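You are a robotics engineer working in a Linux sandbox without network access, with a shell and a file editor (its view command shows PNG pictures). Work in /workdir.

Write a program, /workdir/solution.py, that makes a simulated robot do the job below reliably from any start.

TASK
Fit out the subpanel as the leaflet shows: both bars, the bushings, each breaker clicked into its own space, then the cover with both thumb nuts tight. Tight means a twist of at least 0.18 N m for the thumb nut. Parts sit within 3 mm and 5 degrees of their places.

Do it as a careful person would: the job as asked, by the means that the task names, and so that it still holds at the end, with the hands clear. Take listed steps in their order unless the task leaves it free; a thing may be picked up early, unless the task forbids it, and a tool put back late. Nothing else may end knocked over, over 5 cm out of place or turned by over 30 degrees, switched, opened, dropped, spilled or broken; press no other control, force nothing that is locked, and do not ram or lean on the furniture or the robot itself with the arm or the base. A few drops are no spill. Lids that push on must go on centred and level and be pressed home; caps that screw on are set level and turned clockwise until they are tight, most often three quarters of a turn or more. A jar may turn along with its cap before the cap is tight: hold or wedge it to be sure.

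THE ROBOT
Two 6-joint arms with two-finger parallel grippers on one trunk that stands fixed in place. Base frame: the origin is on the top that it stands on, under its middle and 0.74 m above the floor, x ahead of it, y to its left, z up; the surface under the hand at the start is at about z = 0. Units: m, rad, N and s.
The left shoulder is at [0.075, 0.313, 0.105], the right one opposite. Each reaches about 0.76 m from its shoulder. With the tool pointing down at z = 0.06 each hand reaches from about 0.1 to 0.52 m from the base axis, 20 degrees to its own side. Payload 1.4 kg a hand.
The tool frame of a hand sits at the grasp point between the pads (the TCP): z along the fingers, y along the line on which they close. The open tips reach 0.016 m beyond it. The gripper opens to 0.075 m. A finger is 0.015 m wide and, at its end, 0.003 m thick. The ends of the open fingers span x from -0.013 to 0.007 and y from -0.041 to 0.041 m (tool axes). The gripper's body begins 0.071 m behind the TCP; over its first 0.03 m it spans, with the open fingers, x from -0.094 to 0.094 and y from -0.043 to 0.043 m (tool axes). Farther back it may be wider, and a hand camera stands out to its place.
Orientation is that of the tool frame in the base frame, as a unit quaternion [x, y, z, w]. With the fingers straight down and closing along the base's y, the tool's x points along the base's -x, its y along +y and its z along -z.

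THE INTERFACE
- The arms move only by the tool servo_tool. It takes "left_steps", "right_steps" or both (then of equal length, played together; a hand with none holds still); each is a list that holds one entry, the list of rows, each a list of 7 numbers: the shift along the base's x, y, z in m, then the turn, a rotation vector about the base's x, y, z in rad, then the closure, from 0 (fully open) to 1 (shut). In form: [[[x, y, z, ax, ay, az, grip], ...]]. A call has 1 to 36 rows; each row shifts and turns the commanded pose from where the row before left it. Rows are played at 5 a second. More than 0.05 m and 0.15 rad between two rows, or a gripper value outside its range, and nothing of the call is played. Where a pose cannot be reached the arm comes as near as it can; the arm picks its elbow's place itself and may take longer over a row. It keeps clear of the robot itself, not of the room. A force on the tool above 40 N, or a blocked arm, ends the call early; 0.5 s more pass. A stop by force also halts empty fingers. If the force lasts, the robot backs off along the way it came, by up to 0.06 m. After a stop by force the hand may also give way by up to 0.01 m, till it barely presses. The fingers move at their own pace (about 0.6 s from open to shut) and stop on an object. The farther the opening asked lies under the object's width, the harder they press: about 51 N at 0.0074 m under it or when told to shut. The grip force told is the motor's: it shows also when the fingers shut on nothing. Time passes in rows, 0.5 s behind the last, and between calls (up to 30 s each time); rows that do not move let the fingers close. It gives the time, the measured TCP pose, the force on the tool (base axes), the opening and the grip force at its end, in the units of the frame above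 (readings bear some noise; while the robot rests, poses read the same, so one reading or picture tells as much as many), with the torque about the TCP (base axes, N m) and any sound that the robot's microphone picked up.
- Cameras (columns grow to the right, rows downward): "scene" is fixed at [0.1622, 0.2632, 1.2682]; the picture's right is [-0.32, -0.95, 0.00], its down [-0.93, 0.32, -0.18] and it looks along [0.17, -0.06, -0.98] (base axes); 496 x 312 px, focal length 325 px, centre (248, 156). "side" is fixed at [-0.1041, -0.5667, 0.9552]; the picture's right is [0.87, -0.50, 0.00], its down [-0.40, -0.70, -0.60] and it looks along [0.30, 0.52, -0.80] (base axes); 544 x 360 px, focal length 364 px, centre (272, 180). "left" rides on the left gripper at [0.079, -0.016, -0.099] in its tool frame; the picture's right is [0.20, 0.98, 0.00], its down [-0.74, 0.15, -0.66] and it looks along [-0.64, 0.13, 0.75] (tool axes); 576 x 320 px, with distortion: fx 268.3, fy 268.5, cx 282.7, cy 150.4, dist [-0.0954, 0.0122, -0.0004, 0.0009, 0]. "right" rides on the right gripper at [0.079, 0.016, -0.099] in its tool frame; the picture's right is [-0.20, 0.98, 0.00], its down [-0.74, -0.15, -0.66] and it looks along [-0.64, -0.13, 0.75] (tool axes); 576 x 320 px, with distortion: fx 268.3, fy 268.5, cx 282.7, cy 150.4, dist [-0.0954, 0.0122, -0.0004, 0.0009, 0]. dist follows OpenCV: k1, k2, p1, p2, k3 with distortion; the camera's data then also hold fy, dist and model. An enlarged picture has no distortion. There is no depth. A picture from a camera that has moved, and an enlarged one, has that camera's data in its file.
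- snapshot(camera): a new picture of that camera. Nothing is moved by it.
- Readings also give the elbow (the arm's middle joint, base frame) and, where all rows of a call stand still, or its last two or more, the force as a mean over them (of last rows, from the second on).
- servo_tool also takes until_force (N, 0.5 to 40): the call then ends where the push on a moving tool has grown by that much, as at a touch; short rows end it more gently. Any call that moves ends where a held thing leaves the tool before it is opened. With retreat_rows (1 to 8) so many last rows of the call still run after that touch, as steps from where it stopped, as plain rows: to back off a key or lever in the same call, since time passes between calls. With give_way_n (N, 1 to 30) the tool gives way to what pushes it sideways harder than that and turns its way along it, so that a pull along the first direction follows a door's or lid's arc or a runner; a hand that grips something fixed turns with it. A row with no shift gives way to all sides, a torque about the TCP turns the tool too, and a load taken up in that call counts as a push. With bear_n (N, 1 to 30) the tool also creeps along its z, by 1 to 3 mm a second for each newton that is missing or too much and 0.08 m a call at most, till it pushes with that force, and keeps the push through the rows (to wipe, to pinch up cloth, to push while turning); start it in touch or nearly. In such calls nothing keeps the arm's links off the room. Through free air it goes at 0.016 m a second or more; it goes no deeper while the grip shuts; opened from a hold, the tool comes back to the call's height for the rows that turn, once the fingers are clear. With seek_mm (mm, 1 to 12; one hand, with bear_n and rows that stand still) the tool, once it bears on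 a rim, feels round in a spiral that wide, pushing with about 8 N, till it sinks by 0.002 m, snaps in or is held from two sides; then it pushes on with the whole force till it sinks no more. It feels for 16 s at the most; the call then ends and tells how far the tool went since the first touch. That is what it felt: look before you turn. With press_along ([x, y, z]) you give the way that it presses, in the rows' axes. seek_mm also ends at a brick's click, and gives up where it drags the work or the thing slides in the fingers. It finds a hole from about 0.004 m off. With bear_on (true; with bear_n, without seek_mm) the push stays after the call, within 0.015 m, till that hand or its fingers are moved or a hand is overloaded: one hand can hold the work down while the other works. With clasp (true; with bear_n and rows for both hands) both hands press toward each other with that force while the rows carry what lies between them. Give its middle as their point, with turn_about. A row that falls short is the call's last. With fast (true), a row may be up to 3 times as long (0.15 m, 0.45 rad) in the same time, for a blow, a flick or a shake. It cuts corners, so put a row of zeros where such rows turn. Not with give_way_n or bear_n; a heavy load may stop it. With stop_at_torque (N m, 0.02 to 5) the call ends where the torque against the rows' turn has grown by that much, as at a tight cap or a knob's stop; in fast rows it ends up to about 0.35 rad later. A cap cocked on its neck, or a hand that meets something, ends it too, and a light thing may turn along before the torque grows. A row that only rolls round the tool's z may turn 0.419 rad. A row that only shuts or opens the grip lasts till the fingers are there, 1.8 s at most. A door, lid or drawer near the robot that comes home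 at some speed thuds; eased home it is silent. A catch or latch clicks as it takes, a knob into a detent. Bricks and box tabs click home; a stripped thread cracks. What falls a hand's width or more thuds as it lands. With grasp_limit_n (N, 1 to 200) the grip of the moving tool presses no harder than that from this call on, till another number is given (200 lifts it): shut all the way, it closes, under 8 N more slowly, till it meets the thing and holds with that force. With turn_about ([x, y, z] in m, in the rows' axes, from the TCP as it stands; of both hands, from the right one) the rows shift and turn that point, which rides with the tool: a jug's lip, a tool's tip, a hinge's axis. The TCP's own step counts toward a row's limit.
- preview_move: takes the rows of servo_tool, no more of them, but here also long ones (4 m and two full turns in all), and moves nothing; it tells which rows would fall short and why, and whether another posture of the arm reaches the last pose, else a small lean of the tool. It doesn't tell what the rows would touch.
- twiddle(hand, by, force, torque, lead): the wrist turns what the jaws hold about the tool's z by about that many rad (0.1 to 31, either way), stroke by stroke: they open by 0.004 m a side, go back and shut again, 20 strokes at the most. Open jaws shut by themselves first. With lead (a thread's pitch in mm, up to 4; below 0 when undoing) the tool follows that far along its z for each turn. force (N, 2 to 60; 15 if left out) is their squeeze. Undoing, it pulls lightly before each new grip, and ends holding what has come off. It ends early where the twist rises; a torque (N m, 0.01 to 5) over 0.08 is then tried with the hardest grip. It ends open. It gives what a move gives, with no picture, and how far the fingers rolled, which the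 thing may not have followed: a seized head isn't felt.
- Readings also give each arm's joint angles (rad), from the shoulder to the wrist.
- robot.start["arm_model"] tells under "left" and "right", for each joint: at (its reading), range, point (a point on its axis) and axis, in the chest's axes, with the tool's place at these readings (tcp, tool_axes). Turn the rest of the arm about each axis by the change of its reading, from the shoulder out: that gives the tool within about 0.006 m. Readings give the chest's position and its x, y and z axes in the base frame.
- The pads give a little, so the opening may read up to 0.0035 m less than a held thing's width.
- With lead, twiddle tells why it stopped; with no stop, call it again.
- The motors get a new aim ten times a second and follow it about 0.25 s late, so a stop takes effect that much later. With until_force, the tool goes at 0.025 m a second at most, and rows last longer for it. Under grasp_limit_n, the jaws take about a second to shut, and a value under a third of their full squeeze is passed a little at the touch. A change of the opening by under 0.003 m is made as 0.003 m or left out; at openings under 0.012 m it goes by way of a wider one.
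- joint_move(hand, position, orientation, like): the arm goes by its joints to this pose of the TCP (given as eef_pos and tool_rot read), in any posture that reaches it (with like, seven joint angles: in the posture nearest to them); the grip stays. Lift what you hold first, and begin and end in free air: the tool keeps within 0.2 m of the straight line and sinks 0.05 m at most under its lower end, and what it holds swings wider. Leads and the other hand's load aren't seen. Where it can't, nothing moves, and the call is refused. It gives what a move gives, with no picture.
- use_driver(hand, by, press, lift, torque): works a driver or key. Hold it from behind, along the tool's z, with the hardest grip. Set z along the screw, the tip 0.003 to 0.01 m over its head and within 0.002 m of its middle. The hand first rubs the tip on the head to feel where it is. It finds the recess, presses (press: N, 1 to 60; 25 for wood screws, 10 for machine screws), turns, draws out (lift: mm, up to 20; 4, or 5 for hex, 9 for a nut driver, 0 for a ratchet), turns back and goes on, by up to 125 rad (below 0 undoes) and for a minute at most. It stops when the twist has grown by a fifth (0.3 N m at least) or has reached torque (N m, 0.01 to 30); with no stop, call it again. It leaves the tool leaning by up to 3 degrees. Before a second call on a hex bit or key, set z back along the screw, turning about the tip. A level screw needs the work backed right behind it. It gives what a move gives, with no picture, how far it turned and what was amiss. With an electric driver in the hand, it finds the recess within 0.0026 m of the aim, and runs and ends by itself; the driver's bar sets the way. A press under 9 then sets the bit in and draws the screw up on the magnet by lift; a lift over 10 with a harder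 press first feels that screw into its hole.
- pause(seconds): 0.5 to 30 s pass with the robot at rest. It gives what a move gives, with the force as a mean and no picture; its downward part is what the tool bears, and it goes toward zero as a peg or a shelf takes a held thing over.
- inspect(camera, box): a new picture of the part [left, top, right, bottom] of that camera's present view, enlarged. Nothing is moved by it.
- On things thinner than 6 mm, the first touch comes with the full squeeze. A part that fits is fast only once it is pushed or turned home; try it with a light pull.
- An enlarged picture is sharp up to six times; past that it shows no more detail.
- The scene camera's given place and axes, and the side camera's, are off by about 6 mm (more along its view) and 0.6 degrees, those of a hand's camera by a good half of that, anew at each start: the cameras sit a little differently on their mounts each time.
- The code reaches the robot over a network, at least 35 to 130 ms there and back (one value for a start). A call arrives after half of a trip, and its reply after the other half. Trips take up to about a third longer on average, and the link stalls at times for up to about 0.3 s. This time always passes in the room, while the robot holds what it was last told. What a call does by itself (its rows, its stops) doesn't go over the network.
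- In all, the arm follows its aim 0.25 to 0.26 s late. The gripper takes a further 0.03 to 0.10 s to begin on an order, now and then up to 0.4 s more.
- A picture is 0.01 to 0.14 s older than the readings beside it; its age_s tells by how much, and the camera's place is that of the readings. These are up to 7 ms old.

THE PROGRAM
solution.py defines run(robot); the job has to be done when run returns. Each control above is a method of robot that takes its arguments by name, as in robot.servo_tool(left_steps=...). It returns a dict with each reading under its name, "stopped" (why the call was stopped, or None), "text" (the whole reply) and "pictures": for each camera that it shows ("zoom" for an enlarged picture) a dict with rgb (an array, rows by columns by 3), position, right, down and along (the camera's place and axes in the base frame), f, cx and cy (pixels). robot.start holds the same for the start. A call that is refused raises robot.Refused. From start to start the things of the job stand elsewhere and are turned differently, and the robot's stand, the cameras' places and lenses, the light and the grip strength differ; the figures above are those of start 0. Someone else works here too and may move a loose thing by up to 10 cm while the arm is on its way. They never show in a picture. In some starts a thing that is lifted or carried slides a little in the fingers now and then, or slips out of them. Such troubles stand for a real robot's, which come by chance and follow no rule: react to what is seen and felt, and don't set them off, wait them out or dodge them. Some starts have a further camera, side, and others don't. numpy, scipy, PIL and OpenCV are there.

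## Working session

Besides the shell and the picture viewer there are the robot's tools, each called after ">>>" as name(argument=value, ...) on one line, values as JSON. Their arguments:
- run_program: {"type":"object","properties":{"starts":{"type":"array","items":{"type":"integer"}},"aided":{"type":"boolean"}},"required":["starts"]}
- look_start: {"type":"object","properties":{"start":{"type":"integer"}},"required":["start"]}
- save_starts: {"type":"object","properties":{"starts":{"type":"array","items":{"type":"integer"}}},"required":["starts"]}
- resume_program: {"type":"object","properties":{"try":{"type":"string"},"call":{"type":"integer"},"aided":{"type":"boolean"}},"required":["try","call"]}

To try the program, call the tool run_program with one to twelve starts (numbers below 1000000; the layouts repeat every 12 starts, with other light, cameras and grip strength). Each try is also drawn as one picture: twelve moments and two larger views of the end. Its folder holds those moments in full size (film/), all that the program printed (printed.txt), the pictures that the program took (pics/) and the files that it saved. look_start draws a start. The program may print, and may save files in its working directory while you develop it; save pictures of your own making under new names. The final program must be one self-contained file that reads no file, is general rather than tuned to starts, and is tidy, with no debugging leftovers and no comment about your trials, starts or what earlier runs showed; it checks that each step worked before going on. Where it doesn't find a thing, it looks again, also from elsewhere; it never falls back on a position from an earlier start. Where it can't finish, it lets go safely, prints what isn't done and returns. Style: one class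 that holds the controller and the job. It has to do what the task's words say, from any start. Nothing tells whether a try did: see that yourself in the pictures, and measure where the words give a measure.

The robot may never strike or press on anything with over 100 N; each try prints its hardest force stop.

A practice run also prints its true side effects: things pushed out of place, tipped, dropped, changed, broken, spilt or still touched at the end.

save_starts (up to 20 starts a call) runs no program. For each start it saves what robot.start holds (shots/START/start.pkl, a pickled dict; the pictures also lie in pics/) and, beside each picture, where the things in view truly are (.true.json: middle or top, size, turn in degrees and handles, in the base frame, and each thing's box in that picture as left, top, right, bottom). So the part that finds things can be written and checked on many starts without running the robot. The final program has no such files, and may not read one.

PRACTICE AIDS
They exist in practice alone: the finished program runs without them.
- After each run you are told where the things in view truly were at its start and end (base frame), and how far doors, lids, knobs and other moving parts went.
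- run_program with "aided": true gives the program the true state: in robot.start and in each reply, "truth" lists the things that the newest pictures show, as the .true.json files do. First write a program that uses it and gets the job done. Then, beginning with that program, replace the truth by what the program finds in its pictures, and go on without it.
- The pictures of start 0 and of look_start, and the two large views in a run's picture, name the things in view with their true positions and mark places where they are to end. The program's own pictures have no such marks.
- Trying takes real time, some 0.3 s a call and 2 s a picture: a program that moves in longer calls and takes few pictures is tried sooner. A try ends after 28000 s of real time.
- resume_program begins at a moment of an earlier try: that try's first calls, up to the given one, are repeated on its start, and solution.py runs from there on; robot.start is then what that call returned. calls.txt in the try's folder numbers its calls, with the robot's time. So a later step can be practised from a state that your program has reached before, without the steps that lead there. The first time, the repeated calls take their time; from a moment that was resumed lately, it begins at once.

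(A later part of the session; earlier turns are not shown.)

```bash
cd /workdir; ls; wc -l src/*.py; ls dev | head -100; cat dev/mk.py
```

```text
dev
mont.py
pics
runs
shots
solution.py
src
src_027
src_028
src_033
src_034
src_041
src_043
src_044
src_048
src_057
start0
v
   182 src/a_base.py
   217 src/b_shapes.py
   179 src/c_view.py
   390 src/d_find.py
   356 src/e_body.py
   326 src/f_sense.py
   423 src/g_move.py
   630 src/h_job.py
  2703 total
__pycache__
cal1.py
cal2.py
cal_027_start12.pkl
cal_027_start43.pkl
core.py
core_old.py
dl.py
e1.py
e2.py
e3.py
e4.py
e5.py
ed.py
falls.pkl
fish.py
fs.sh
full.py
guardlib.py
harness.py
kin0.py
lag.py
lib0.py
loclib.py
mbox.py
mbox2.py
mbox3.py
mfing.py
mk.py
mparts.py
ortho.py
ov.py
phys.py
planlib.py
pushlib.py
rawlib.py
rs.py
sab.py
sm.sh
t_all.py
t_bar.py
t_blind.py
t_cal.py
t_cal2.py
t_cal3.py
t_cand.py
t_col.py
t_find.py
t_foot.py
t_held.py
t_keep.py
t_keep2.py
t_keep3.py
t_loc2.py
t_park.py
t_plan.py
t_plan2.py
t_push.py
t_route.py
t_route2.py
t_seed.py
t_show.py
t_surv.py
t_twin.py
t_vote.py
vis0.py
why.py
x1.py
x10.py
x11.py
x12.py
x13.py
x14.py
x2.py
x3.py
x4.py
x5.py
x6.py
x7.py
x8.py
x9.py
x_collect.py
import sys,glob
def core(): return ''.join(open(f).read() for f in sorted(glob.glob('/workdir/src/[a-z]_*.py')))
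if __name__=='__main__':
    src=core(); open('/workdir/dev/core.py','w').write(src)
    if len(sys.argv)>1:
        open('/workdir/solution.py','w').write(src+('' if sys.argv[1]=='final' else '\n\nimport sys; sys.path.insert(0,"/workdir/dev")\n'+''.join(open(f'/workdir/dev/{a}.py').read() for a in sys.argv[1:])))
```

```bash
cd /workdir; cat src/h_job.py
```

```text
    # ------------------------------------------------------------ getting to know the room

    def look(self, source, first=()):
        v = self.picture(source)
        self.check(v, first)
        if source is self.scene or self.lacking(STOCK):
            self.search(v)
        return v

    def lacking(self, names):
        """Whether a thing was lost from its place, or one of these kinds is still to be found."""
        return any(t.lost for t in self.things) or any(self.missing(name) for name in names if name != "carton")

    def survey(self, names):
        """Look over the table from above, with the arms out of the way, until these kinds are found."""
        for angles in [None] * (not self.busy) + [PARKED] + [(swing, *RAISED) for swing in (0.6, 1.6, -0.3)]:
            for a in self.arms if angles else ():
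                if not a.held and np.abs(self.posture(a) - self.parking(a, angles)).max() > 0.05:
                    self.travel(a, self.parking(a, angles), alone=True)
            v = self.look(self.scene)
            if angles is PARKED and not any(a.held for a in self.arms):
                if not self.lacking(names):
                    self.note_backdrop(v)
                elif self.backdrop is not None:
                    self.trace(v, KINDS[names[0]])
            if not self.lacking(names) or angles is PARKED and self.box is not None and not self.busy:
                break

    def trace(self, v, k):
        """Look from several sides for a thing that has fallen: where a scene picture shows something new, and else in the box."""
        novel, patches = self.novelties(v, k, self.last_seen(k.name))
        thirds = [pixels(v, apply(self.box.T @ mm(0, y, 30), grid(100, 10))) for y in (0, 80, -80)]
        best = NS(score=0.3)
        for patch in patches[:3] + thirds:
            if self.missing(k.name) and best.score < 1.2:
                views = [v] + self.look_over(on_level(v, patch.mean(0), 0.03), 3)
                if self.missing(k.name) and len(views) > 1:
                    v.T, shapes = self.eye(self.scene), [(t.kind.shape, self.place_of(t)) for t in self.things if not t.lost]
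                    for each in views:
                        weigh_pixels(each, shapes, novel if each is v else None)
                    best = max(best, locate(views, shapes, k, patch, self.rng), key=lambda found: found.score)
        if self.missing(k.name) and best.score >= 1.2:
            self.adopt(None, best)
        elif best.score > 0.3:
            self.hints.insert(0, NS(kind=k, T=best.T, score=CERTAIN + best.score, close=True, visited=True))

    def last_seen(self, name):
        """Where on the table a thing of a kind was lost, or else the box stands."""
        return next((t for t in self.things if t.lost and t.kind.name == name), self.box).T[:3, 3] * [1, 1, 0]

    def viewpoints(self, a, point, above=0.15):
        """Postures with plenty of room, from which a hand's camera sees a point some way (rad) above the fingers."""
        azimuth, rng = np.arctan2(*(point - a.base[:3, 3])[1::-1]), np.random.default_rng(1)
        Q = rng.uniform([azimuth - 0.9, -0.5, 0.9, 0.2, -0.8, -1.9], [azimuth + 0.9, 0.9, 2.2, 1.36, 0.8, 1.9], (30000, 6))
        x, y, z = apply(inv(forward(a.base, Q) @ a.lens), point[None])[:, 0].T
        Q = Q[(z > 0.2) & (z < 0.38) & (np.abs(x / z) < 0.35) & (np.abs(y / z + above) < 0.15 - (above - 0.15) / 4)
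              & (np.abs(Q[:, 0] - 0.45 * np.sign(a.plate[1, 3])) < 1.95)][:200]
        if not len(Q):
            return Q
        room, lowest = self.room(a, Q, OPEN, beside=self.parking(self.other(a)), most=0.05)
        return Q[(room > 0.04) & (lowest > 0.12)]

    def calibrate(self, a, count):
        """Look at the box from very different postures, to learn where the hand and its camera truly are."""
        Q, used = self.viewpoints(a, apply(self.box.T, self.box.kind.shape.centre)), []
        for n in range(count):
            far = np.min([norm((Q - q) * [1, 1.5, 1.5, 1.5, 1.5, 0.7], axis=1) for q in used], 0) if used else np.zeros(len(Q))
            used.append(Q[(far - 0.2 * np.abs(Q - self.posture(a)).max(1)).argmax()])
            self.travel(a, used[-1])
            self.look(a) if n > 1 else self.check(self.picture(a))

    def look_over(self, point, count=1):
        """Pictures of a point from above, and from some other sides, by the nearer free hand's camera."""
        for a in sorted(self.arms, key=lambda a: abs(norm(point - a.base[:3, 3]) - 0.38) + 0.1 * (norm(a.q - self.parking(a)) < 0.3)):
            Q, views = self.viewpoints(a, point, 0.3), []
            if len(Q) and not a.held:
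                rays = (forward(a.base, Q) @ a.lens)[:, :3, 3] - point
                costs, rays = 2 * norm(rays, axis=1), rays / norm(rays, axis=1)[:, None]
                for _ in range(count):
                    i = (costs - 2 * rays[:, 2] + 0.15 * np.abs(Q - self.posture(a)).max(1)).argmin()
                    costs += 2 * np.maximum(0.6 - norm(rays - rays[i], axis=1), 0)
                    self.travel(a, Q[i], OPEN)
                    views.append(self.look(a))
                return views
        return []

    def follow_hints(self, names):
        """Take a close look where things of these kinds may be, as long as they are missing."""
        for hint in sorted(self.hints, key=lambda h: -h.score)[:8]:
            if hint.kind.name in names and hint.kind.name not in BYSTANDERS and self.missing(hint.kind.name) and not hint.visited:
                hint.visited = True
                self.look_over(hint.T[:3, 3])

    def sweep(self, name):
        """Go over the table with the hands' cameras, from where a thing was last seen, until all of a kind are found."""
        start = self.last_seen(name)
        points = [p for p in grid(1600, 170) + start if -0.15 < p[0] < 0.72 and abs(p[1] - self.box.T[1, 3]) < 0.75]
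        for point in sorted(points, key=lambda p: norm(p - start)):
            if self.missing(name):
                self.look_over(point)
        hints = [hint for hint in self.hints if hint.kind.name == name and hint.close]
        if hints and self.missing(name):
            self.hints.remove(hints[0])
            self.adopt(None, hints[0])
        if self.missing(name):
            raise RuntimeError(f"a {name} is nowhere to be seen")

    def at_hand(self, name):
        """The things of a kind that are still to be fitted and whose places are known; those in the box go first."""
        things = [t for t in self.things if t.kind.name == name and not t.lost and t.parent is not self.box]
        return [t for t in things if t.parent is None and not t.flat] or things

    # ------------------------------------------------------------ taking and putting down

    def hover(self, a, T, opening=None):
        self.travel(a, self.over(a, T, HOVER, a.gap if opening is None else opening), opening, onward=[self.nearest(a, T)])

    def rise(self, a, height=HOVER):
        T = self.tool(a)
        top = forward(a.base, self.over(a, T, height, a.gap))
        if norm(top[:3, 3] - T[:3, 3] - height * way_out(T)) > 5 * MM:
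            self.settle(a, forward(a.base, self.nearest(a, shifted(T, 0.8 * LIFT * way_out(T)))), 5 * MM)
        self.settle(a, top, 5 * MM, speed=0.08)

    def corners_of(self, thing, grow=0.0):
        s = thing.kind.shape
        return apply(self.place_of(thing), s.corners + grow * np.sign(s.corners - s.centre))

    def as_planned(self, thing, planned):
        """Whether a thing lies about as a plan has it."""
        if thing.lost or thing not in self.things:
            raise RuntimeError(f"the {thing.kind.name} is not where it was")
        return max(np.divide(distance(thing.T, planned), (0.012, 10))) < 1

    def approach(self, a, thing, G, opening):
        """Hover over a tool pose on a thing and look. Tells whether it lies as was thought, with room for the hand.

        The pose counts as failed until the caller takes that back.
        """
        planned = thing.T
        self.banned.append((a, thing.T @ G))
        self.hover(a, thing.T @ G, opening)
        self.fade(thing.slot, 1, spread(1, 1, 0, 0, 0, 1.5))
        self.look(a, [thing])
        if self.as_planned(thing, planned) and thing.kind.name != "cover":
            v = self.picture(a, self.corners_of(thing, 0.004))
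            self.tell_from_twins(v, thing)
            self.observe(v, thing)
        if not self.as_planned(thing, planned):
            self.banned.pop()
            return False
        return (np.isfinite(self.strain(a, thing, [thing.T], [NS(G=G, opening=opening)], slack=1.0, tight=not thing.flat)).all()
                and not self.held_back(a, self.nearest(a, thing.T @ G)[None]))

    def push(self, a, T, direction, length=STROKE):
        """Lower a fingertip, or what is held, behind a thing and push it. Tells how far it should have gone."""
        self.settle(a, shifted(T, 0.008 * way_out(T)), 1.0 * MM, 3, until_force=20)
        self.settle(a, T, 1.0 * MM, 2)
        self.glide(a, shifted(T, length * direction), 0.03, until_force=15)
        gone = (self.tool(a) - T)[:3, 3] @ direction
        self.glide(a, shifted(T, (gone - 5 * MM) * direction))
        return gone - 3.5 * MM

    def drag(self, a, T, direction):
        """Set a fingertip on a thing and draw it along with a steady press. Tells how far it should have gone."""
        self.settle(a, shifted(T, 0.004 * UP), 1.0 * MM, 3)
        self.glide(a, shifted(T, -0.001 * UP), 0.015, until_force=5)
        led = 0.0
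        for n in range(16):
            if led < 1.3 * STROKE and (T - self.tool(a))[2, 3] < 5 * MM:
                ahead = 3 * MM * (a.force[2] > 4 or n > 4)
                self.play(a, [shifted(a.read, ahead * direction + np.clip((a.force[2] - 7) / 3, -1.5, 1.5) * MM * UP)])
                led += ahead
        gone = (self.tool(a) - T)[:3, 3] @ direction
        self.play(a, [shifted(a.read, 0.008 * UP)])
        return 0.7 * gone

    def follow(self, a, thing, shift):
        """Take a hand up from a thing that should have moved by some shift, and look. Tells whether it has moved."""
        before, thing.T = thing.T, shifted(thing.T, shift)
        self.fade(thing.slot, 1, lying_spread(thing.kind, 3 + 0.15 * norm(shift) / MM, 10))
        self.rise(a)
        self.look(a, [thing])
        return distance(thing.T, before)[0] > 3 * MM

    def shift(self, thing):
        """Move a thing a short way toward where it is easier to pick up. Tells whether there was a way to try it."""
        a, touch = self.plan_shift(thing)
        if touch and self.approach(a, thing, touch.G, touch.opening):
            T = thing.T @ touch.G
            self.settle(a, shifted(T, LIFT * way_out(T)), 2.5 * MM, 2, until_force=22)
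            if self.follow(a, thing, (self.drag if touch.on_top else self.push)(a, T, touch.direction) * touch.direction):
                self.banned.pop()
        return touch is not None

    def poke(self, thing, bar):
        """Do the same with the end of a bar, which reaches into narrower places than the fingers."""
        planned, costs = thing.T, self.prospects(thing)
        goals = [T for direction in DIRECTIONS[costs < costs.min() + 0.5] for T in pokes(bar.kind, thing.kind, planned, direction)
                 if self.room_round(bar, [T])[0] > MM]
        if not goals or self.plan(bar, goals, self.banned) is None:
            return False
        a, seat = self.fetch(bar.kind.name, inv(self.box.T) @ np.array(goals))
        goal = self.box.T @ seat
        self.banned.append((a, goal @ inv(a.held.T)))
        self.hover(a, goal @ inv(a.held.T))
        self.look_at_load(a)
        self.look(a, [thing])
        if self.as_planned(thing, planned):
            T, direction = shifted(goal, (thing.T - planned)[:3, 3]) @ inv(a.held.T), DIRECTIONS[(DIRECTIONS @ goal[:3, 0]).argmax()]
            self.settle(a, shifted(T, LIFT * UP), 2.5 * MM, 2, until_force=22)
            self.follow(a, thing, self.push(a, T, direction, 3 * STROKE) * direction)
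        self.banned.pop()
        self.set_aside(a)
        self.look_over(thing.T[:3, 3])
        return True

    def out_of_grasp(self, thing, strain=np.inf):
        """Whether no hand can take a thing where it lies, with less than some strain."""
        return self.first_grasps(thing, self.banned)[1].min() >= strain

    def shift_out(self):
        """Move out what lies where no hand can take it, while the box is empty and a bar can serve for that."""
        self.empty_hands()
        for thing in [t for t in self.loose() if t.kind.grasps and self.out_of_grasp(t)]:
            for _ in range(12):
                bars = [bar for bar in self.at_hand("neutral bar") if bar is not thing]
                if thing.lost or not (self.out_of_grasp(thing, 0.7) and (bars and self.poke(thing, bars[0]) or self.shift(thing))):
                    break

    def take(self, a, thing, g):
        """Pick a thing up by a grasp, unless a close look shows that it lies otherwise. Tells whether it is held as planned."""
        if not self.approach(a, thing, g.pick, g.opening):
            return False
        k, T = thing.kind, thing.T @ g.pick
        for opening in np.minimum(g.opening + np.array([16, 10, 5]) * MM, OPEN) if k.name != "cover" else ():
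            q = self.nearest(a, T)[None]
            if self.room(a, q, opening, thing)[0][0] > 3 * MM and self.leeway(a, q, opening)[0] > 0.015:
                a.opening = opening
                break
        self.settle(a, shifted(T, LIFT * way_out(T)), 2.5 * MM, 2, until_force=22)
        self.settle(a, shifted(T, 0.006 * way_out(T)), 1.5 * MM, 2, until_force=20)
        self.settle(a, T, 1.0 * MM, 2)
        self.set_fingers(a, 0.0)
        if not g.width - 0.005 < a.gap < g.opening - 0.004:
            if not thing.flat:
                self.lose(thing)
            self.let_go(a, g)
            raise RuntimeError(f"the fingers did not close on the {k.name}")
        self.hand_over(thing, a, self.tool(a) @ inv(g.G), spread(*[0.1] * 6))
        self.loosen(thing, spread(2.5, 0.3, 2.5, 1, 7, 1) if g.odd else spread(1.3, 0.2, 1.6, 0.5, 0.8, 0.5))
        thing.grasp = g
        self.banned.pop()
        self.rise(a, 0.03)
        self.look_at_load(a)
        return max(np.divide(distance(thing.T, inv(g.G)), (0.005, 4))) < 1

    def holds(self, a):
        """Whether the fingers still have their thing between them."""
        if a.held and a.gap < a.held.grasp.width - 0.005:
            self.lose(a.held)
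        return a.held is not None

    def look_at_load(self, a, v=None):
        """See how the thing in a hand sits; it may have slid in the fingers, which only a close picture can settle."""
        thing, close, before = a.held, v is None, a.held.T
        if not self.holds(a):
            raise RuntimeError(f"the {thing.kind.name} has left the fingers")
        v = self.picture(a, self.corners_of(thing, 0.008)) if close else v
        self.loosen(thing, spread(0.4, 0.05, 0.4, 0.1, 0.5, 0.1))
< truncated lines 272-334 >
...a.held:
                self.set_aside(a)

    def fetch(self, name, seats):
        """Get a thing of a kind into a hand, held so that it can go into one of its seats (box frame)."""
        for _ in range(14):
            goals, held = [self.box.T @ seat for seat in seats], [a.held for a in self.arms if a.held]
            plans = [self.plan(t, goals, self.banned) for t in held or self.at_hand(name)]
            carry = min(filter(None, plans), key=lambda c: c.cost, default=None)
            if carry is None and held:
                self.set_aside(held[0].parent)
            elif carry is None:
                if not any(self.shift(t) for t in self.at_hand(name) if self.out_of_grasp(t)):
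                    self.banned.clear()
                    raise RuntimeError(f"no way was found to fetch a {name}")
            elif held or self.take(carry.arm, carry.thing, carry.grasp):
                if carry.final:
                    return carry.arm, inv(self.box.T) @ carry.place
                self.put_down(carry.arm, carry.place)
        raise RuntimeError(f"the {name} did not get into a fitting grasp")

    # ------------------------------------------------------------ fitting things into the box

    def held_at(self, a, seat, height, aside=(0, 0)):
        """The tool pose that holds a thing some height over its seat, and aside from it (mm)."""
        return self.box.T @ mm(*aside, height) @ seat @ inv(a.held.T)

    def fitted(self, name, seat):
        """The thing that was let go in a seat, if any."""
        return next((t for t in self.things if t.kind.name == name and t.parent is self.box and distance(t.seat, seat)[0] < 0.01), None)

    def misfit(self, thing, seat):
        """How far a thing is from a seat: shift (mm, box axes) and turn (degrees)."""
        T = inv(self.box.T) @ self.place_of(thing)
        return (T[:3, 3] - seat[:3, 3]) / MM, np.degrees(rotvec(T @ inv(seat)))

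    def sight(self, a):
        """See the box and the thing in the hand in one picture."""
        v = self.picture(a)
        self.observe(v, self.box)
        self.look_at_load(a, v)

    def line_up(self, a, seat, entry):
        """Bring the thing in a hand to just over where it starts to enter its seat, clear of a neighbour."""
        aside = np.array([0, -5 if a.held.kind.cap else 0])
        lowest = self.held_at(a, seat, self.held_short(a.held.kind, a.held.grasp) / MM)
        self.banned.append((a, lowest))
        self.travel(a, self.over(a, self.held_at(a, seat, entry, aside), 0.025, a.gap), onward=[self.nearest(a, lowest)])
        self.banned.pop()
        self.sight(a)
        self.settle(a, self.held_at(a, seat, entry + 7, aside / 2), 2 * MM, 2, until_force=20)
        self.settle(a, self.held_at(a, seat, entry + 3.5), 1.2 * MM, 2)

    def feel_height(self, a, error):
        """Learn from a touch that the thing in a hand is so much (mm) higher than was thought."""
        H = np.zeros((1, len(self.x)))
        H[0, a.held.slot][:3] = self.tool(a)[2, :3]
        self.loosen(a.held, spread(1, 0, 1, 0, 0, 0))
        self.sight(a)
        self.learn(H, np.array([error * MM]), H @ self.P @ H.T + (0.7 * MM) ** 2)

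    def enter(self, a, seat, entry, height):
        """Lower the thing in a hand to a height (mm) over its seat; where it catches at the entry, try a little aside."""
        for aside in NUDGES:
            self.sight(a)
            self.settle(a, self.held_at(a, seat, entry + 2.7, aside), 0.6 * MM, 4)
            for force in (8, 10):
                self.glide(a, self.held_at(a, seat, height - 1, aside), 0.015, until_force=force)
                reached = self.misfit(a.held, seat)[0][2]
                if reached < height + 2:
                    return
            if reached < entry - 6:
                return
            if a.held.kind.family in ("bar", "nut") and aside is NUDGES[0]:
                self.feel_height(a, entry - reached)
            self.settle(a, self.held_at(a, seat, entry + 3), 1.5 * MM, 3)
        self.distrust(a.held)
        raise RuntimeError(f"the {a.held.kind.name} does not go in")

    def press(self, a, force):
        """Press straight down up to a force or a snap, and ease off again. Tells whether it snapped."""
        for _ in range(12):
            stopped = self.play(a, [shifted(a.read, -2.5 * MM * UP)])
            if stopped or self.snapped or a.force[2] > force:
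                break
        for _ in range(3):
            if a.force[2] > 5:
                self.play(a, [shifted(a.read, a.force[2] / 3.2 * MM * UP)])
        return self.snapped

    def sits(self, a, thing, depth=0.0):
        """See whether a thing that was let go sits in its seat, or a nut at least some mm down its post."""
        v = self.picture(a)
        self.observe(v, self.box)
        seen = self.observe(v, thing).seen
        shift, angles = self.misfit(thing, thing.seat)
        if thing.kind.name == "nut":
            shift[2], angles[2] = max(shift[2] + depth, 0), 0
        return bool(seen) and norm(shift) < 2.2 and norm(angles) < 3.5

    def sits_on_second_look(self, thing, depth=0.0):
        """See the same from another side and more closely. None if the thing does not show there."""
        self.fade(thing.slot, 1, spread(1.5, 1.5, 1.5, 2, 2, 2))
        for v in self.look_over(self.place_of(thing)[:3, 3]):
            if self.observe(self.picture(v.source, self.corners_of(thing, 0.02)), thing).seen:
                return self.sits(v.source, thing, depth)

    def push_home(self, thing):
        """Press a thing down into its seat with fingertips. Tells by which arm."""
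        options = [(touch.cost + strain, a, touch) for a in self.arms
                   for touch, strain in self.best_ways(a, thing, self.box.T @ mm(z=2) @ thing.seat, touches)]
        if not options:
            raise RuntimeError(f"there is no room to press the {thing.kind.name} home")
        _, a, touch = min(options, key=lambda option: option[0])

        def tips(height):
            return self.box.T @ mm(z=height) @ thing.seat @ touch.G

        self.banned.append((a, tips(2)))
        self.hover(a, tips(2), touch.opening)
        self.sits(a, thing)
        self.settle(a, tips(self.misfit(thing, thing.seat)[0][2] + 6), 1.5 * MM, 3, until_force=20)
        self.glide(a, tips(-1), 0.015, until_force=15)
        self.press(a, 15)
        self.hand_over(thing, self.box, self.box.T @ thing.seat, spread(0.7, 0.7, 4, 3, 3, 1))
        self.rise(a)
        return a

    def install(self, a, seat):
        """Fit the thing in a hand into its seat and let go of it."""
        thing, k = a.held, a.held.kind
        entry, short = ENTRY[k.family], self.held_short(k, thing.grasp) / MM
        self.line_up(a, seat, entry)
        self.snapped = False
        self.enter(a, seat, entry, short + (k.name == "nut"))
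        if not short and k.name != "nut" and not self.press(a, 33 if k.cap else 15) and k.cap:
            self.distrust(thing)
            self.rise(a, 0.02)
            raise RuntimeError(f"the {k.name} did not click in")
        thing.seat, thing.arm = seat, a
        self.hand_over(thing, self.box, self.box.T @ mm(z=short / 2) @ seat, spread(0.7, 0.7, 1.5 + short / 2, 1.5, 1.5, 1))
        self.let_go(a, thing.grasp)

    def make_sure(self, thing):
        """Check a thing that was just fitted, also from another side. What sits wrongly counts as loose again."""
        k, done = thing.kind, self.sits(thing.arm, thing)
        for _ in range(2):
            if not done and k.name == "bushing" and norm(self.misfit(thing, thing.seat)[0][:2]) < 3:
                done = self.sits(self.push_home(thing), thing)
        if not done and not k.cap:
            done = self.sits_on_second_look(thing)
            if not done:
                self.hand_over(thing, None, self.place_of(thing), spread(*[2] * 6))
                if done is None:
                    self.lose(thing)
                raise RuntimeError(f"the {k.name} does not sit right")

    # ------------------------------------------------------------ screwing

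    def stroke(self, nut, seat, grasp):
        """The arm that can turn a nut farthest at a time, the nut's pose in mid-stroke and half the stroke (degrees)."""
        places = seat @ rz(np.arange(0, 540, 6))
        costs = np.array([self.strain(a, nut, self.box.T @ places, [grasp])[:, 0] for a in self.arms])
        for half in range(13, 2, -1):
            sums = np.lib.stride_tricks.sliding_window_view(costs, 2 * half + 1, axis=1).sum(2)
            if np.isfinite(sums.min()):
                n, i = np.unravel_index(sums.argmin(), sums.shape)
                return self.arms[n], places[i + half], 6 * half
        raise RuntimeError("there is no room to turn the nut")

    def roll(self, a, centre, grasp, to, step, **options):
        """Turn a grasp about a nut's axis to some angle, in steps (degrees). Tells why it was stopped, if it was."""
        now = np.degrees(rotvec(inv(self.box.T @ centre) @ self.tool(a) @ inv(grasp.G))[2])
        tools = self.box.T @ centre @ rz(np.linspace(now, to, int(abs(to - now) / step) + 2)) @ grasp.G
        origin, *poses = [self.reading_at(a, T) for T in tools]
        return self.play(a, poses, origin, **options)

    def screw(self, nut):
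        """Run a nut down its post with a light grip, and tighten it with the hardest one."""
        seat, grasp = mm(z=-THREAD) @ nut.seat, min(nut.kind.grasps, key=lambda g: g.fitting)
        a, centre, half = self.stroke(nut, seat, grasp)
        self.hover(a, self.box.T @ centre @ rz(half) @ grasp.G, grasp.opening)
        self.observe(self.picture(a), self.box)
        T = self.box.T @ centre @ rz(half) @ grasp.G
        self.settle(a, shifted(T, 0.022 * UP), 1.5 * MM, 3)
        self.settle(a, shifted(T, 0.003 * UP), 1.5 * MM, 2, until_force=15)
        turned, firm, hard = 0, 0, False
        while firm < 2 and turned < 10 * 360:
            self.settle(a, T, 1.5 * MM, 2)
            self.set_fingers(a, 0.0 if hard else grasp.width - 0.004)
            if hard:
                stopped = self.roll(a, centre, grasp, max(half - 64, -half), 2, stop_at_torque=0.32 if turned < 8 * 360 else 0.24)
            else:
                stopped = self.roll(a, centre, grasp, -half, 13, stop_at_torque=0.12, fast=True)
            firm = firm + 1 if hard and stopped and "torque" in stopped else 0
            turned += 60 if hard or stopped else 2 * half
            hard = bool(stopped) or turned > 6 * 360 and not hard
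            self.set_fingers(a, grasp.opening)
            self.roll(a, centre, grasp, half, 13, fast=True)
        self.hand_over(nut, self.box, self.box.T @ mm(z=1) @ seat, spread(0.5, 0.5, 3, 1, 1, 1))
        self.rise(a)
        if firm < 2 or not (self.sits(a, nut, THREAD) or self.sits_on_second_look(nut, THREAD)):
            raise RuntimeError("the nut is not tight")

    # ------------------------------------------------------------ the job

    def recover(self):
        """Get the hands up and clear after a step has gone wrong. From now on things may lie any way up."""
        self.troubled = True
        for a in self.arms:
            if a.astray:
                self.aim_anew(a)
            if not self.holds(a) and a.gap > a.opening + 1.5 * MM:
                self.set_fingers(a, min(a.gap + 0.012, OPEN))
            room, lowest = self.room(a, self.posture(a)[None], a.gap)
            if room[0] < 0.005 or lowest[0] < 0.07:
                self.glide(a, forward(a.base, self.nearest(a, shifted(self.tool(a), 0.03 * UP))))

    def persist(self, what, work, *arguments):
        """Try a piece of work until it is done. Tells whether it was."""
        self.banned, deadline = [], self.reply["time_s"] + PATIENCE
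        for attempt in range(20):
            if self.reply["time_s"] > deadline:
                break
            try:
                if attempt:
                    self.recover()
                work(*arguments)
                return True
            except (RuntimeError, np.linalg.LinAlgError, self.robot.Refused) as trouble:
                print(f"{what}: {str(trouble)[:110]}")
        return False

    def prepare(self):
        self.survey(STOCK)
        if self.box is None:
            raise RuntimeError("the box was not found")
        near = min(self.arms, key=lambda a: abs(a.base[1, 3] - self.box.T[1, 3]))
        self.calibrate(self.other(near), 6)
        self.calibrate(near, 8)
        self.busy = True
        if self.lacking(STOCK):
            self.survey(STOCK)
            self.follow_hints(STOCK)
        self.persist("getting at the things", self.shift_out)

    def fit_out(self, name, seats):
        thing = self.fitted(name, seats[0])
        if thing is None:
            self.survey([name])
            self.follow_hints([name])
            self.sweep(name)
            self.things = [t for t in self.things if not t.lost]
            self.install(*self.fetch(name, seats))
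        else:
            self.hover(thing.arm, self.box.T @ thing.seat @ thing.grasp.G, thing.grasp.opening)
        self.make_sure(self.fitted(name, seats[0]))
        if name == "nut":
            self.screw(self.fitted(name, seats[0]))

    def withdraw(self):
        """Put down what the hands still hold, and swing the arms clear."""
        self.empty_hands()
        for a in self.arms:
            self.travel(a, self.parking(a), alone=True)

    def work(self):
        tasks = [("finding the things", self.prepare)] + [(f"fitting the {name}", self.fit_out, name, seats) for name, seats in steps()]
        while tasks and self.persist(*tasks[0]):
            tasks.pop(0)
        self.persist("withdrawing", self.withdraw)
        print("Not done: " + ", ".join(task[0] for task in tasks) if tasks else "The subpanel is fitted out.")


ENTRY = {"bar": 10, "bushing": RIM - NOTCH_SEAT, "breaker": 11, "cover": POST_TOP - RIM, "nut": POST_TOP - RIM - 2 - THREAD}
NUDGES = [[0, 0], [0, 0], [1.2, 0], [-1.2, 0], [0, -1.2], [0, 1.2], [1.7, 1.7], [-1.7, -1.7], [1.7, -1.7], [-1.7, 1.7]]
PATIENCE = 1500
SLIDE = spread(3, 0.1, 3, 0.3, 7, 0.3)


def steps():
    """The leaflet's steps: the kind of thing and the poses (box frame) in any of which it sits right."""
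    def either_way(T):
        return [T @ rz(90), T @ rz(-90)]
    found = [("neutral bar", either_way(mm(BAR_X, BAR_Y, BAR_SEAT))), ("ground bar", either_way(mm(BAR_X, -BAR_Y, BAR_SEAT)))]
    found += [("bushing", either_way(mm(WALL_X, y, NOTCH_SEAT))) for y in NOTCHES]
    left = 4 * PITCH
    for colour in BREAKERS:
        width = PITCH * (2 if colour == "orange" else 1)
        found.append((colour + " breaker", [mm(RAIL_X, left - width / 2, RAIL_TOP)]))
        left -= width
    return found + [("cover", [mm(z=RIM)])] + [("nut", [mm(POST_X, y, RIM + 2 + THREAD) @ rz(yaw) for yaw in range(0, 360, 45)])
                                                for y in (POST_Y, -POST_Y)]


def run(robot):
    Fitter(robot).work()
```

```bash
cd /workdir; sed -n 268,338p src/h_job.py
```

```text
        if not self.holds(a):
            raise RuntimeError(f"the {thing.kind.name} has left the fingers")
        v = self.picture(a, self.corners_of(thing, 0.008)) if close else v
        self.loosen(thing, spread(0.4, 0.05, 0.4, 0.1, 0.5, 0.1))
        if close and self.tell_from_twins(v, thing):
            self.distrust(thing)
        H, place, s = self.sensitivity(v, thing), self.place_of(thing), thing.kind.shape
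        L = np.kron(np.eye(2), self.tool(a)[:3, :3]) @ lever(apply(thing.T, s.centre) - [0, 0, 0.01])
        still, slid = (track(v, thing.kind, place, H @ self.P @ H.T + spread(*[0.2] * 6) + L @ doubt @ L.T)
                       for doubt in (0 * SLIDE, SLIDE))
        if slid.match > still.match + 0.1 and slid.count > 0.5 * still.count:
            if not close:
                return self.look_at_load(a)
            self.hand_over(thing, a, slid.T, spread(*[0.2] * 6))
            self.loosen(thing, spread(1.5, 0.2, 1.5, 0.5, 3, 0.5))
        self.observe(v, thing)
        if distance(thing.T, before)[1] > 25:
            raise RuntimeError(f"the {thing.kind.name} sits otherwise in the fingers")

    @staticmethod
    def distrust(thing):
        """Have a held thing put down, looked at and picked up anew before it is fitted."""
        thing.grasp = NS(**{**vars(thing.grasp), "fitting": np.inf})

    def let_go(self, a, grasp):
        self.set_fingers(a, grasp.opening)
        self.rise(a)

    def releases(self, a, places, slack, banned):
        """The tool poses that set the thing in a hand down at places most easily, and their costs."""
        grasps, thing = self.tipped([self.present_grasp(a.held)], TIPS + (36, -36)), a.held
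        costs = self.strain(a, thing, places, grasps, slack=slack, banned=banned) + [g.cost for g in grasps]
        if not np.isfinite(costs.min()):
            raise RuntimeError(f"there is no room to put the {thing.kind.name} down")
        tools = places @ np.array([g.G for g in grasps])[costs.argmin(1)]
        return shifted(tools, -apply(tools @ thing.T, thing.kind.shape.corners)[..., 2].min(1)[:, None] * UP), costs.min(1)

    def put_down(self, a, place):
        """Set the thing in a hand down on the table."""
        thing, T = a.held, self.releases(a, place[None], 1.0, self.banned)[0][0]
        self.banned.append((a, T))
        self.hover(a, T)
        self.look(a)
        self.look_at_load(a)
        T, stand = self.releases(a, place[None], 2.0, self.banned[:-1])[0][0], STAND * (thing.kind.name == "cover")
        if self.room_round(thing, [place])[0] < 3 * MM:
            raise RuntimeError(f"something lies where the {thing.kind.name} was to go")
        self.settle(a, shifted(T, (stand + 0.010) * UP), 2.0 * MM, 2)
        self.settle(a, shifted(T, (stand + 0.003) * UP), 1.2 * MM, 2)
        self.glide(a, shifted(T, -1.0 * MM * UP), 0.02, until_force=10)
        self.banned.pop()
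        doubt = 1.5 + distance(self.place_of(thing), place)[1] / 8
        self.hand_over(thing, None, settled(thing.kind, self.place_of(thing)), lying_spread(thing.kind, doubt, 1.3 * doubt))
        self.let_go(a, thing.grasp)

    def set_aside(self, a):
        """Put the thing in a hand down wherever it goes most easily."""
        spots, costs = self.free_spots(a.held)
        near = np.argsort(costs + np.abs(norm(spots - a.plate[:3, 3], axis=1) - 0.3))[:12]
        places = np.array([shifted(rz(yaw) @ rest, spots[i]) for i in near for rest in a.held.kind.rests for yaw in range(0, 360, 30)])
        height = apply(places, a.held.kind.shape.corners)[..., 2].max(1)
        blocked = 100 * (self.room_round(a.held, places) < 0.01)
        self.put_down(a, places[(self.releases(a, places, 0.0, self.banned)[1] + 20 * height + blocked).argmin()])

    def empty_hands(self):
        for a in self.arms:
            if a.held:
                self.set_aside(a)

    def fetch(self, name, seats):
        """Get a thing of a kind into a hand, held so that it can go into one of its seats (box frame)."""
```

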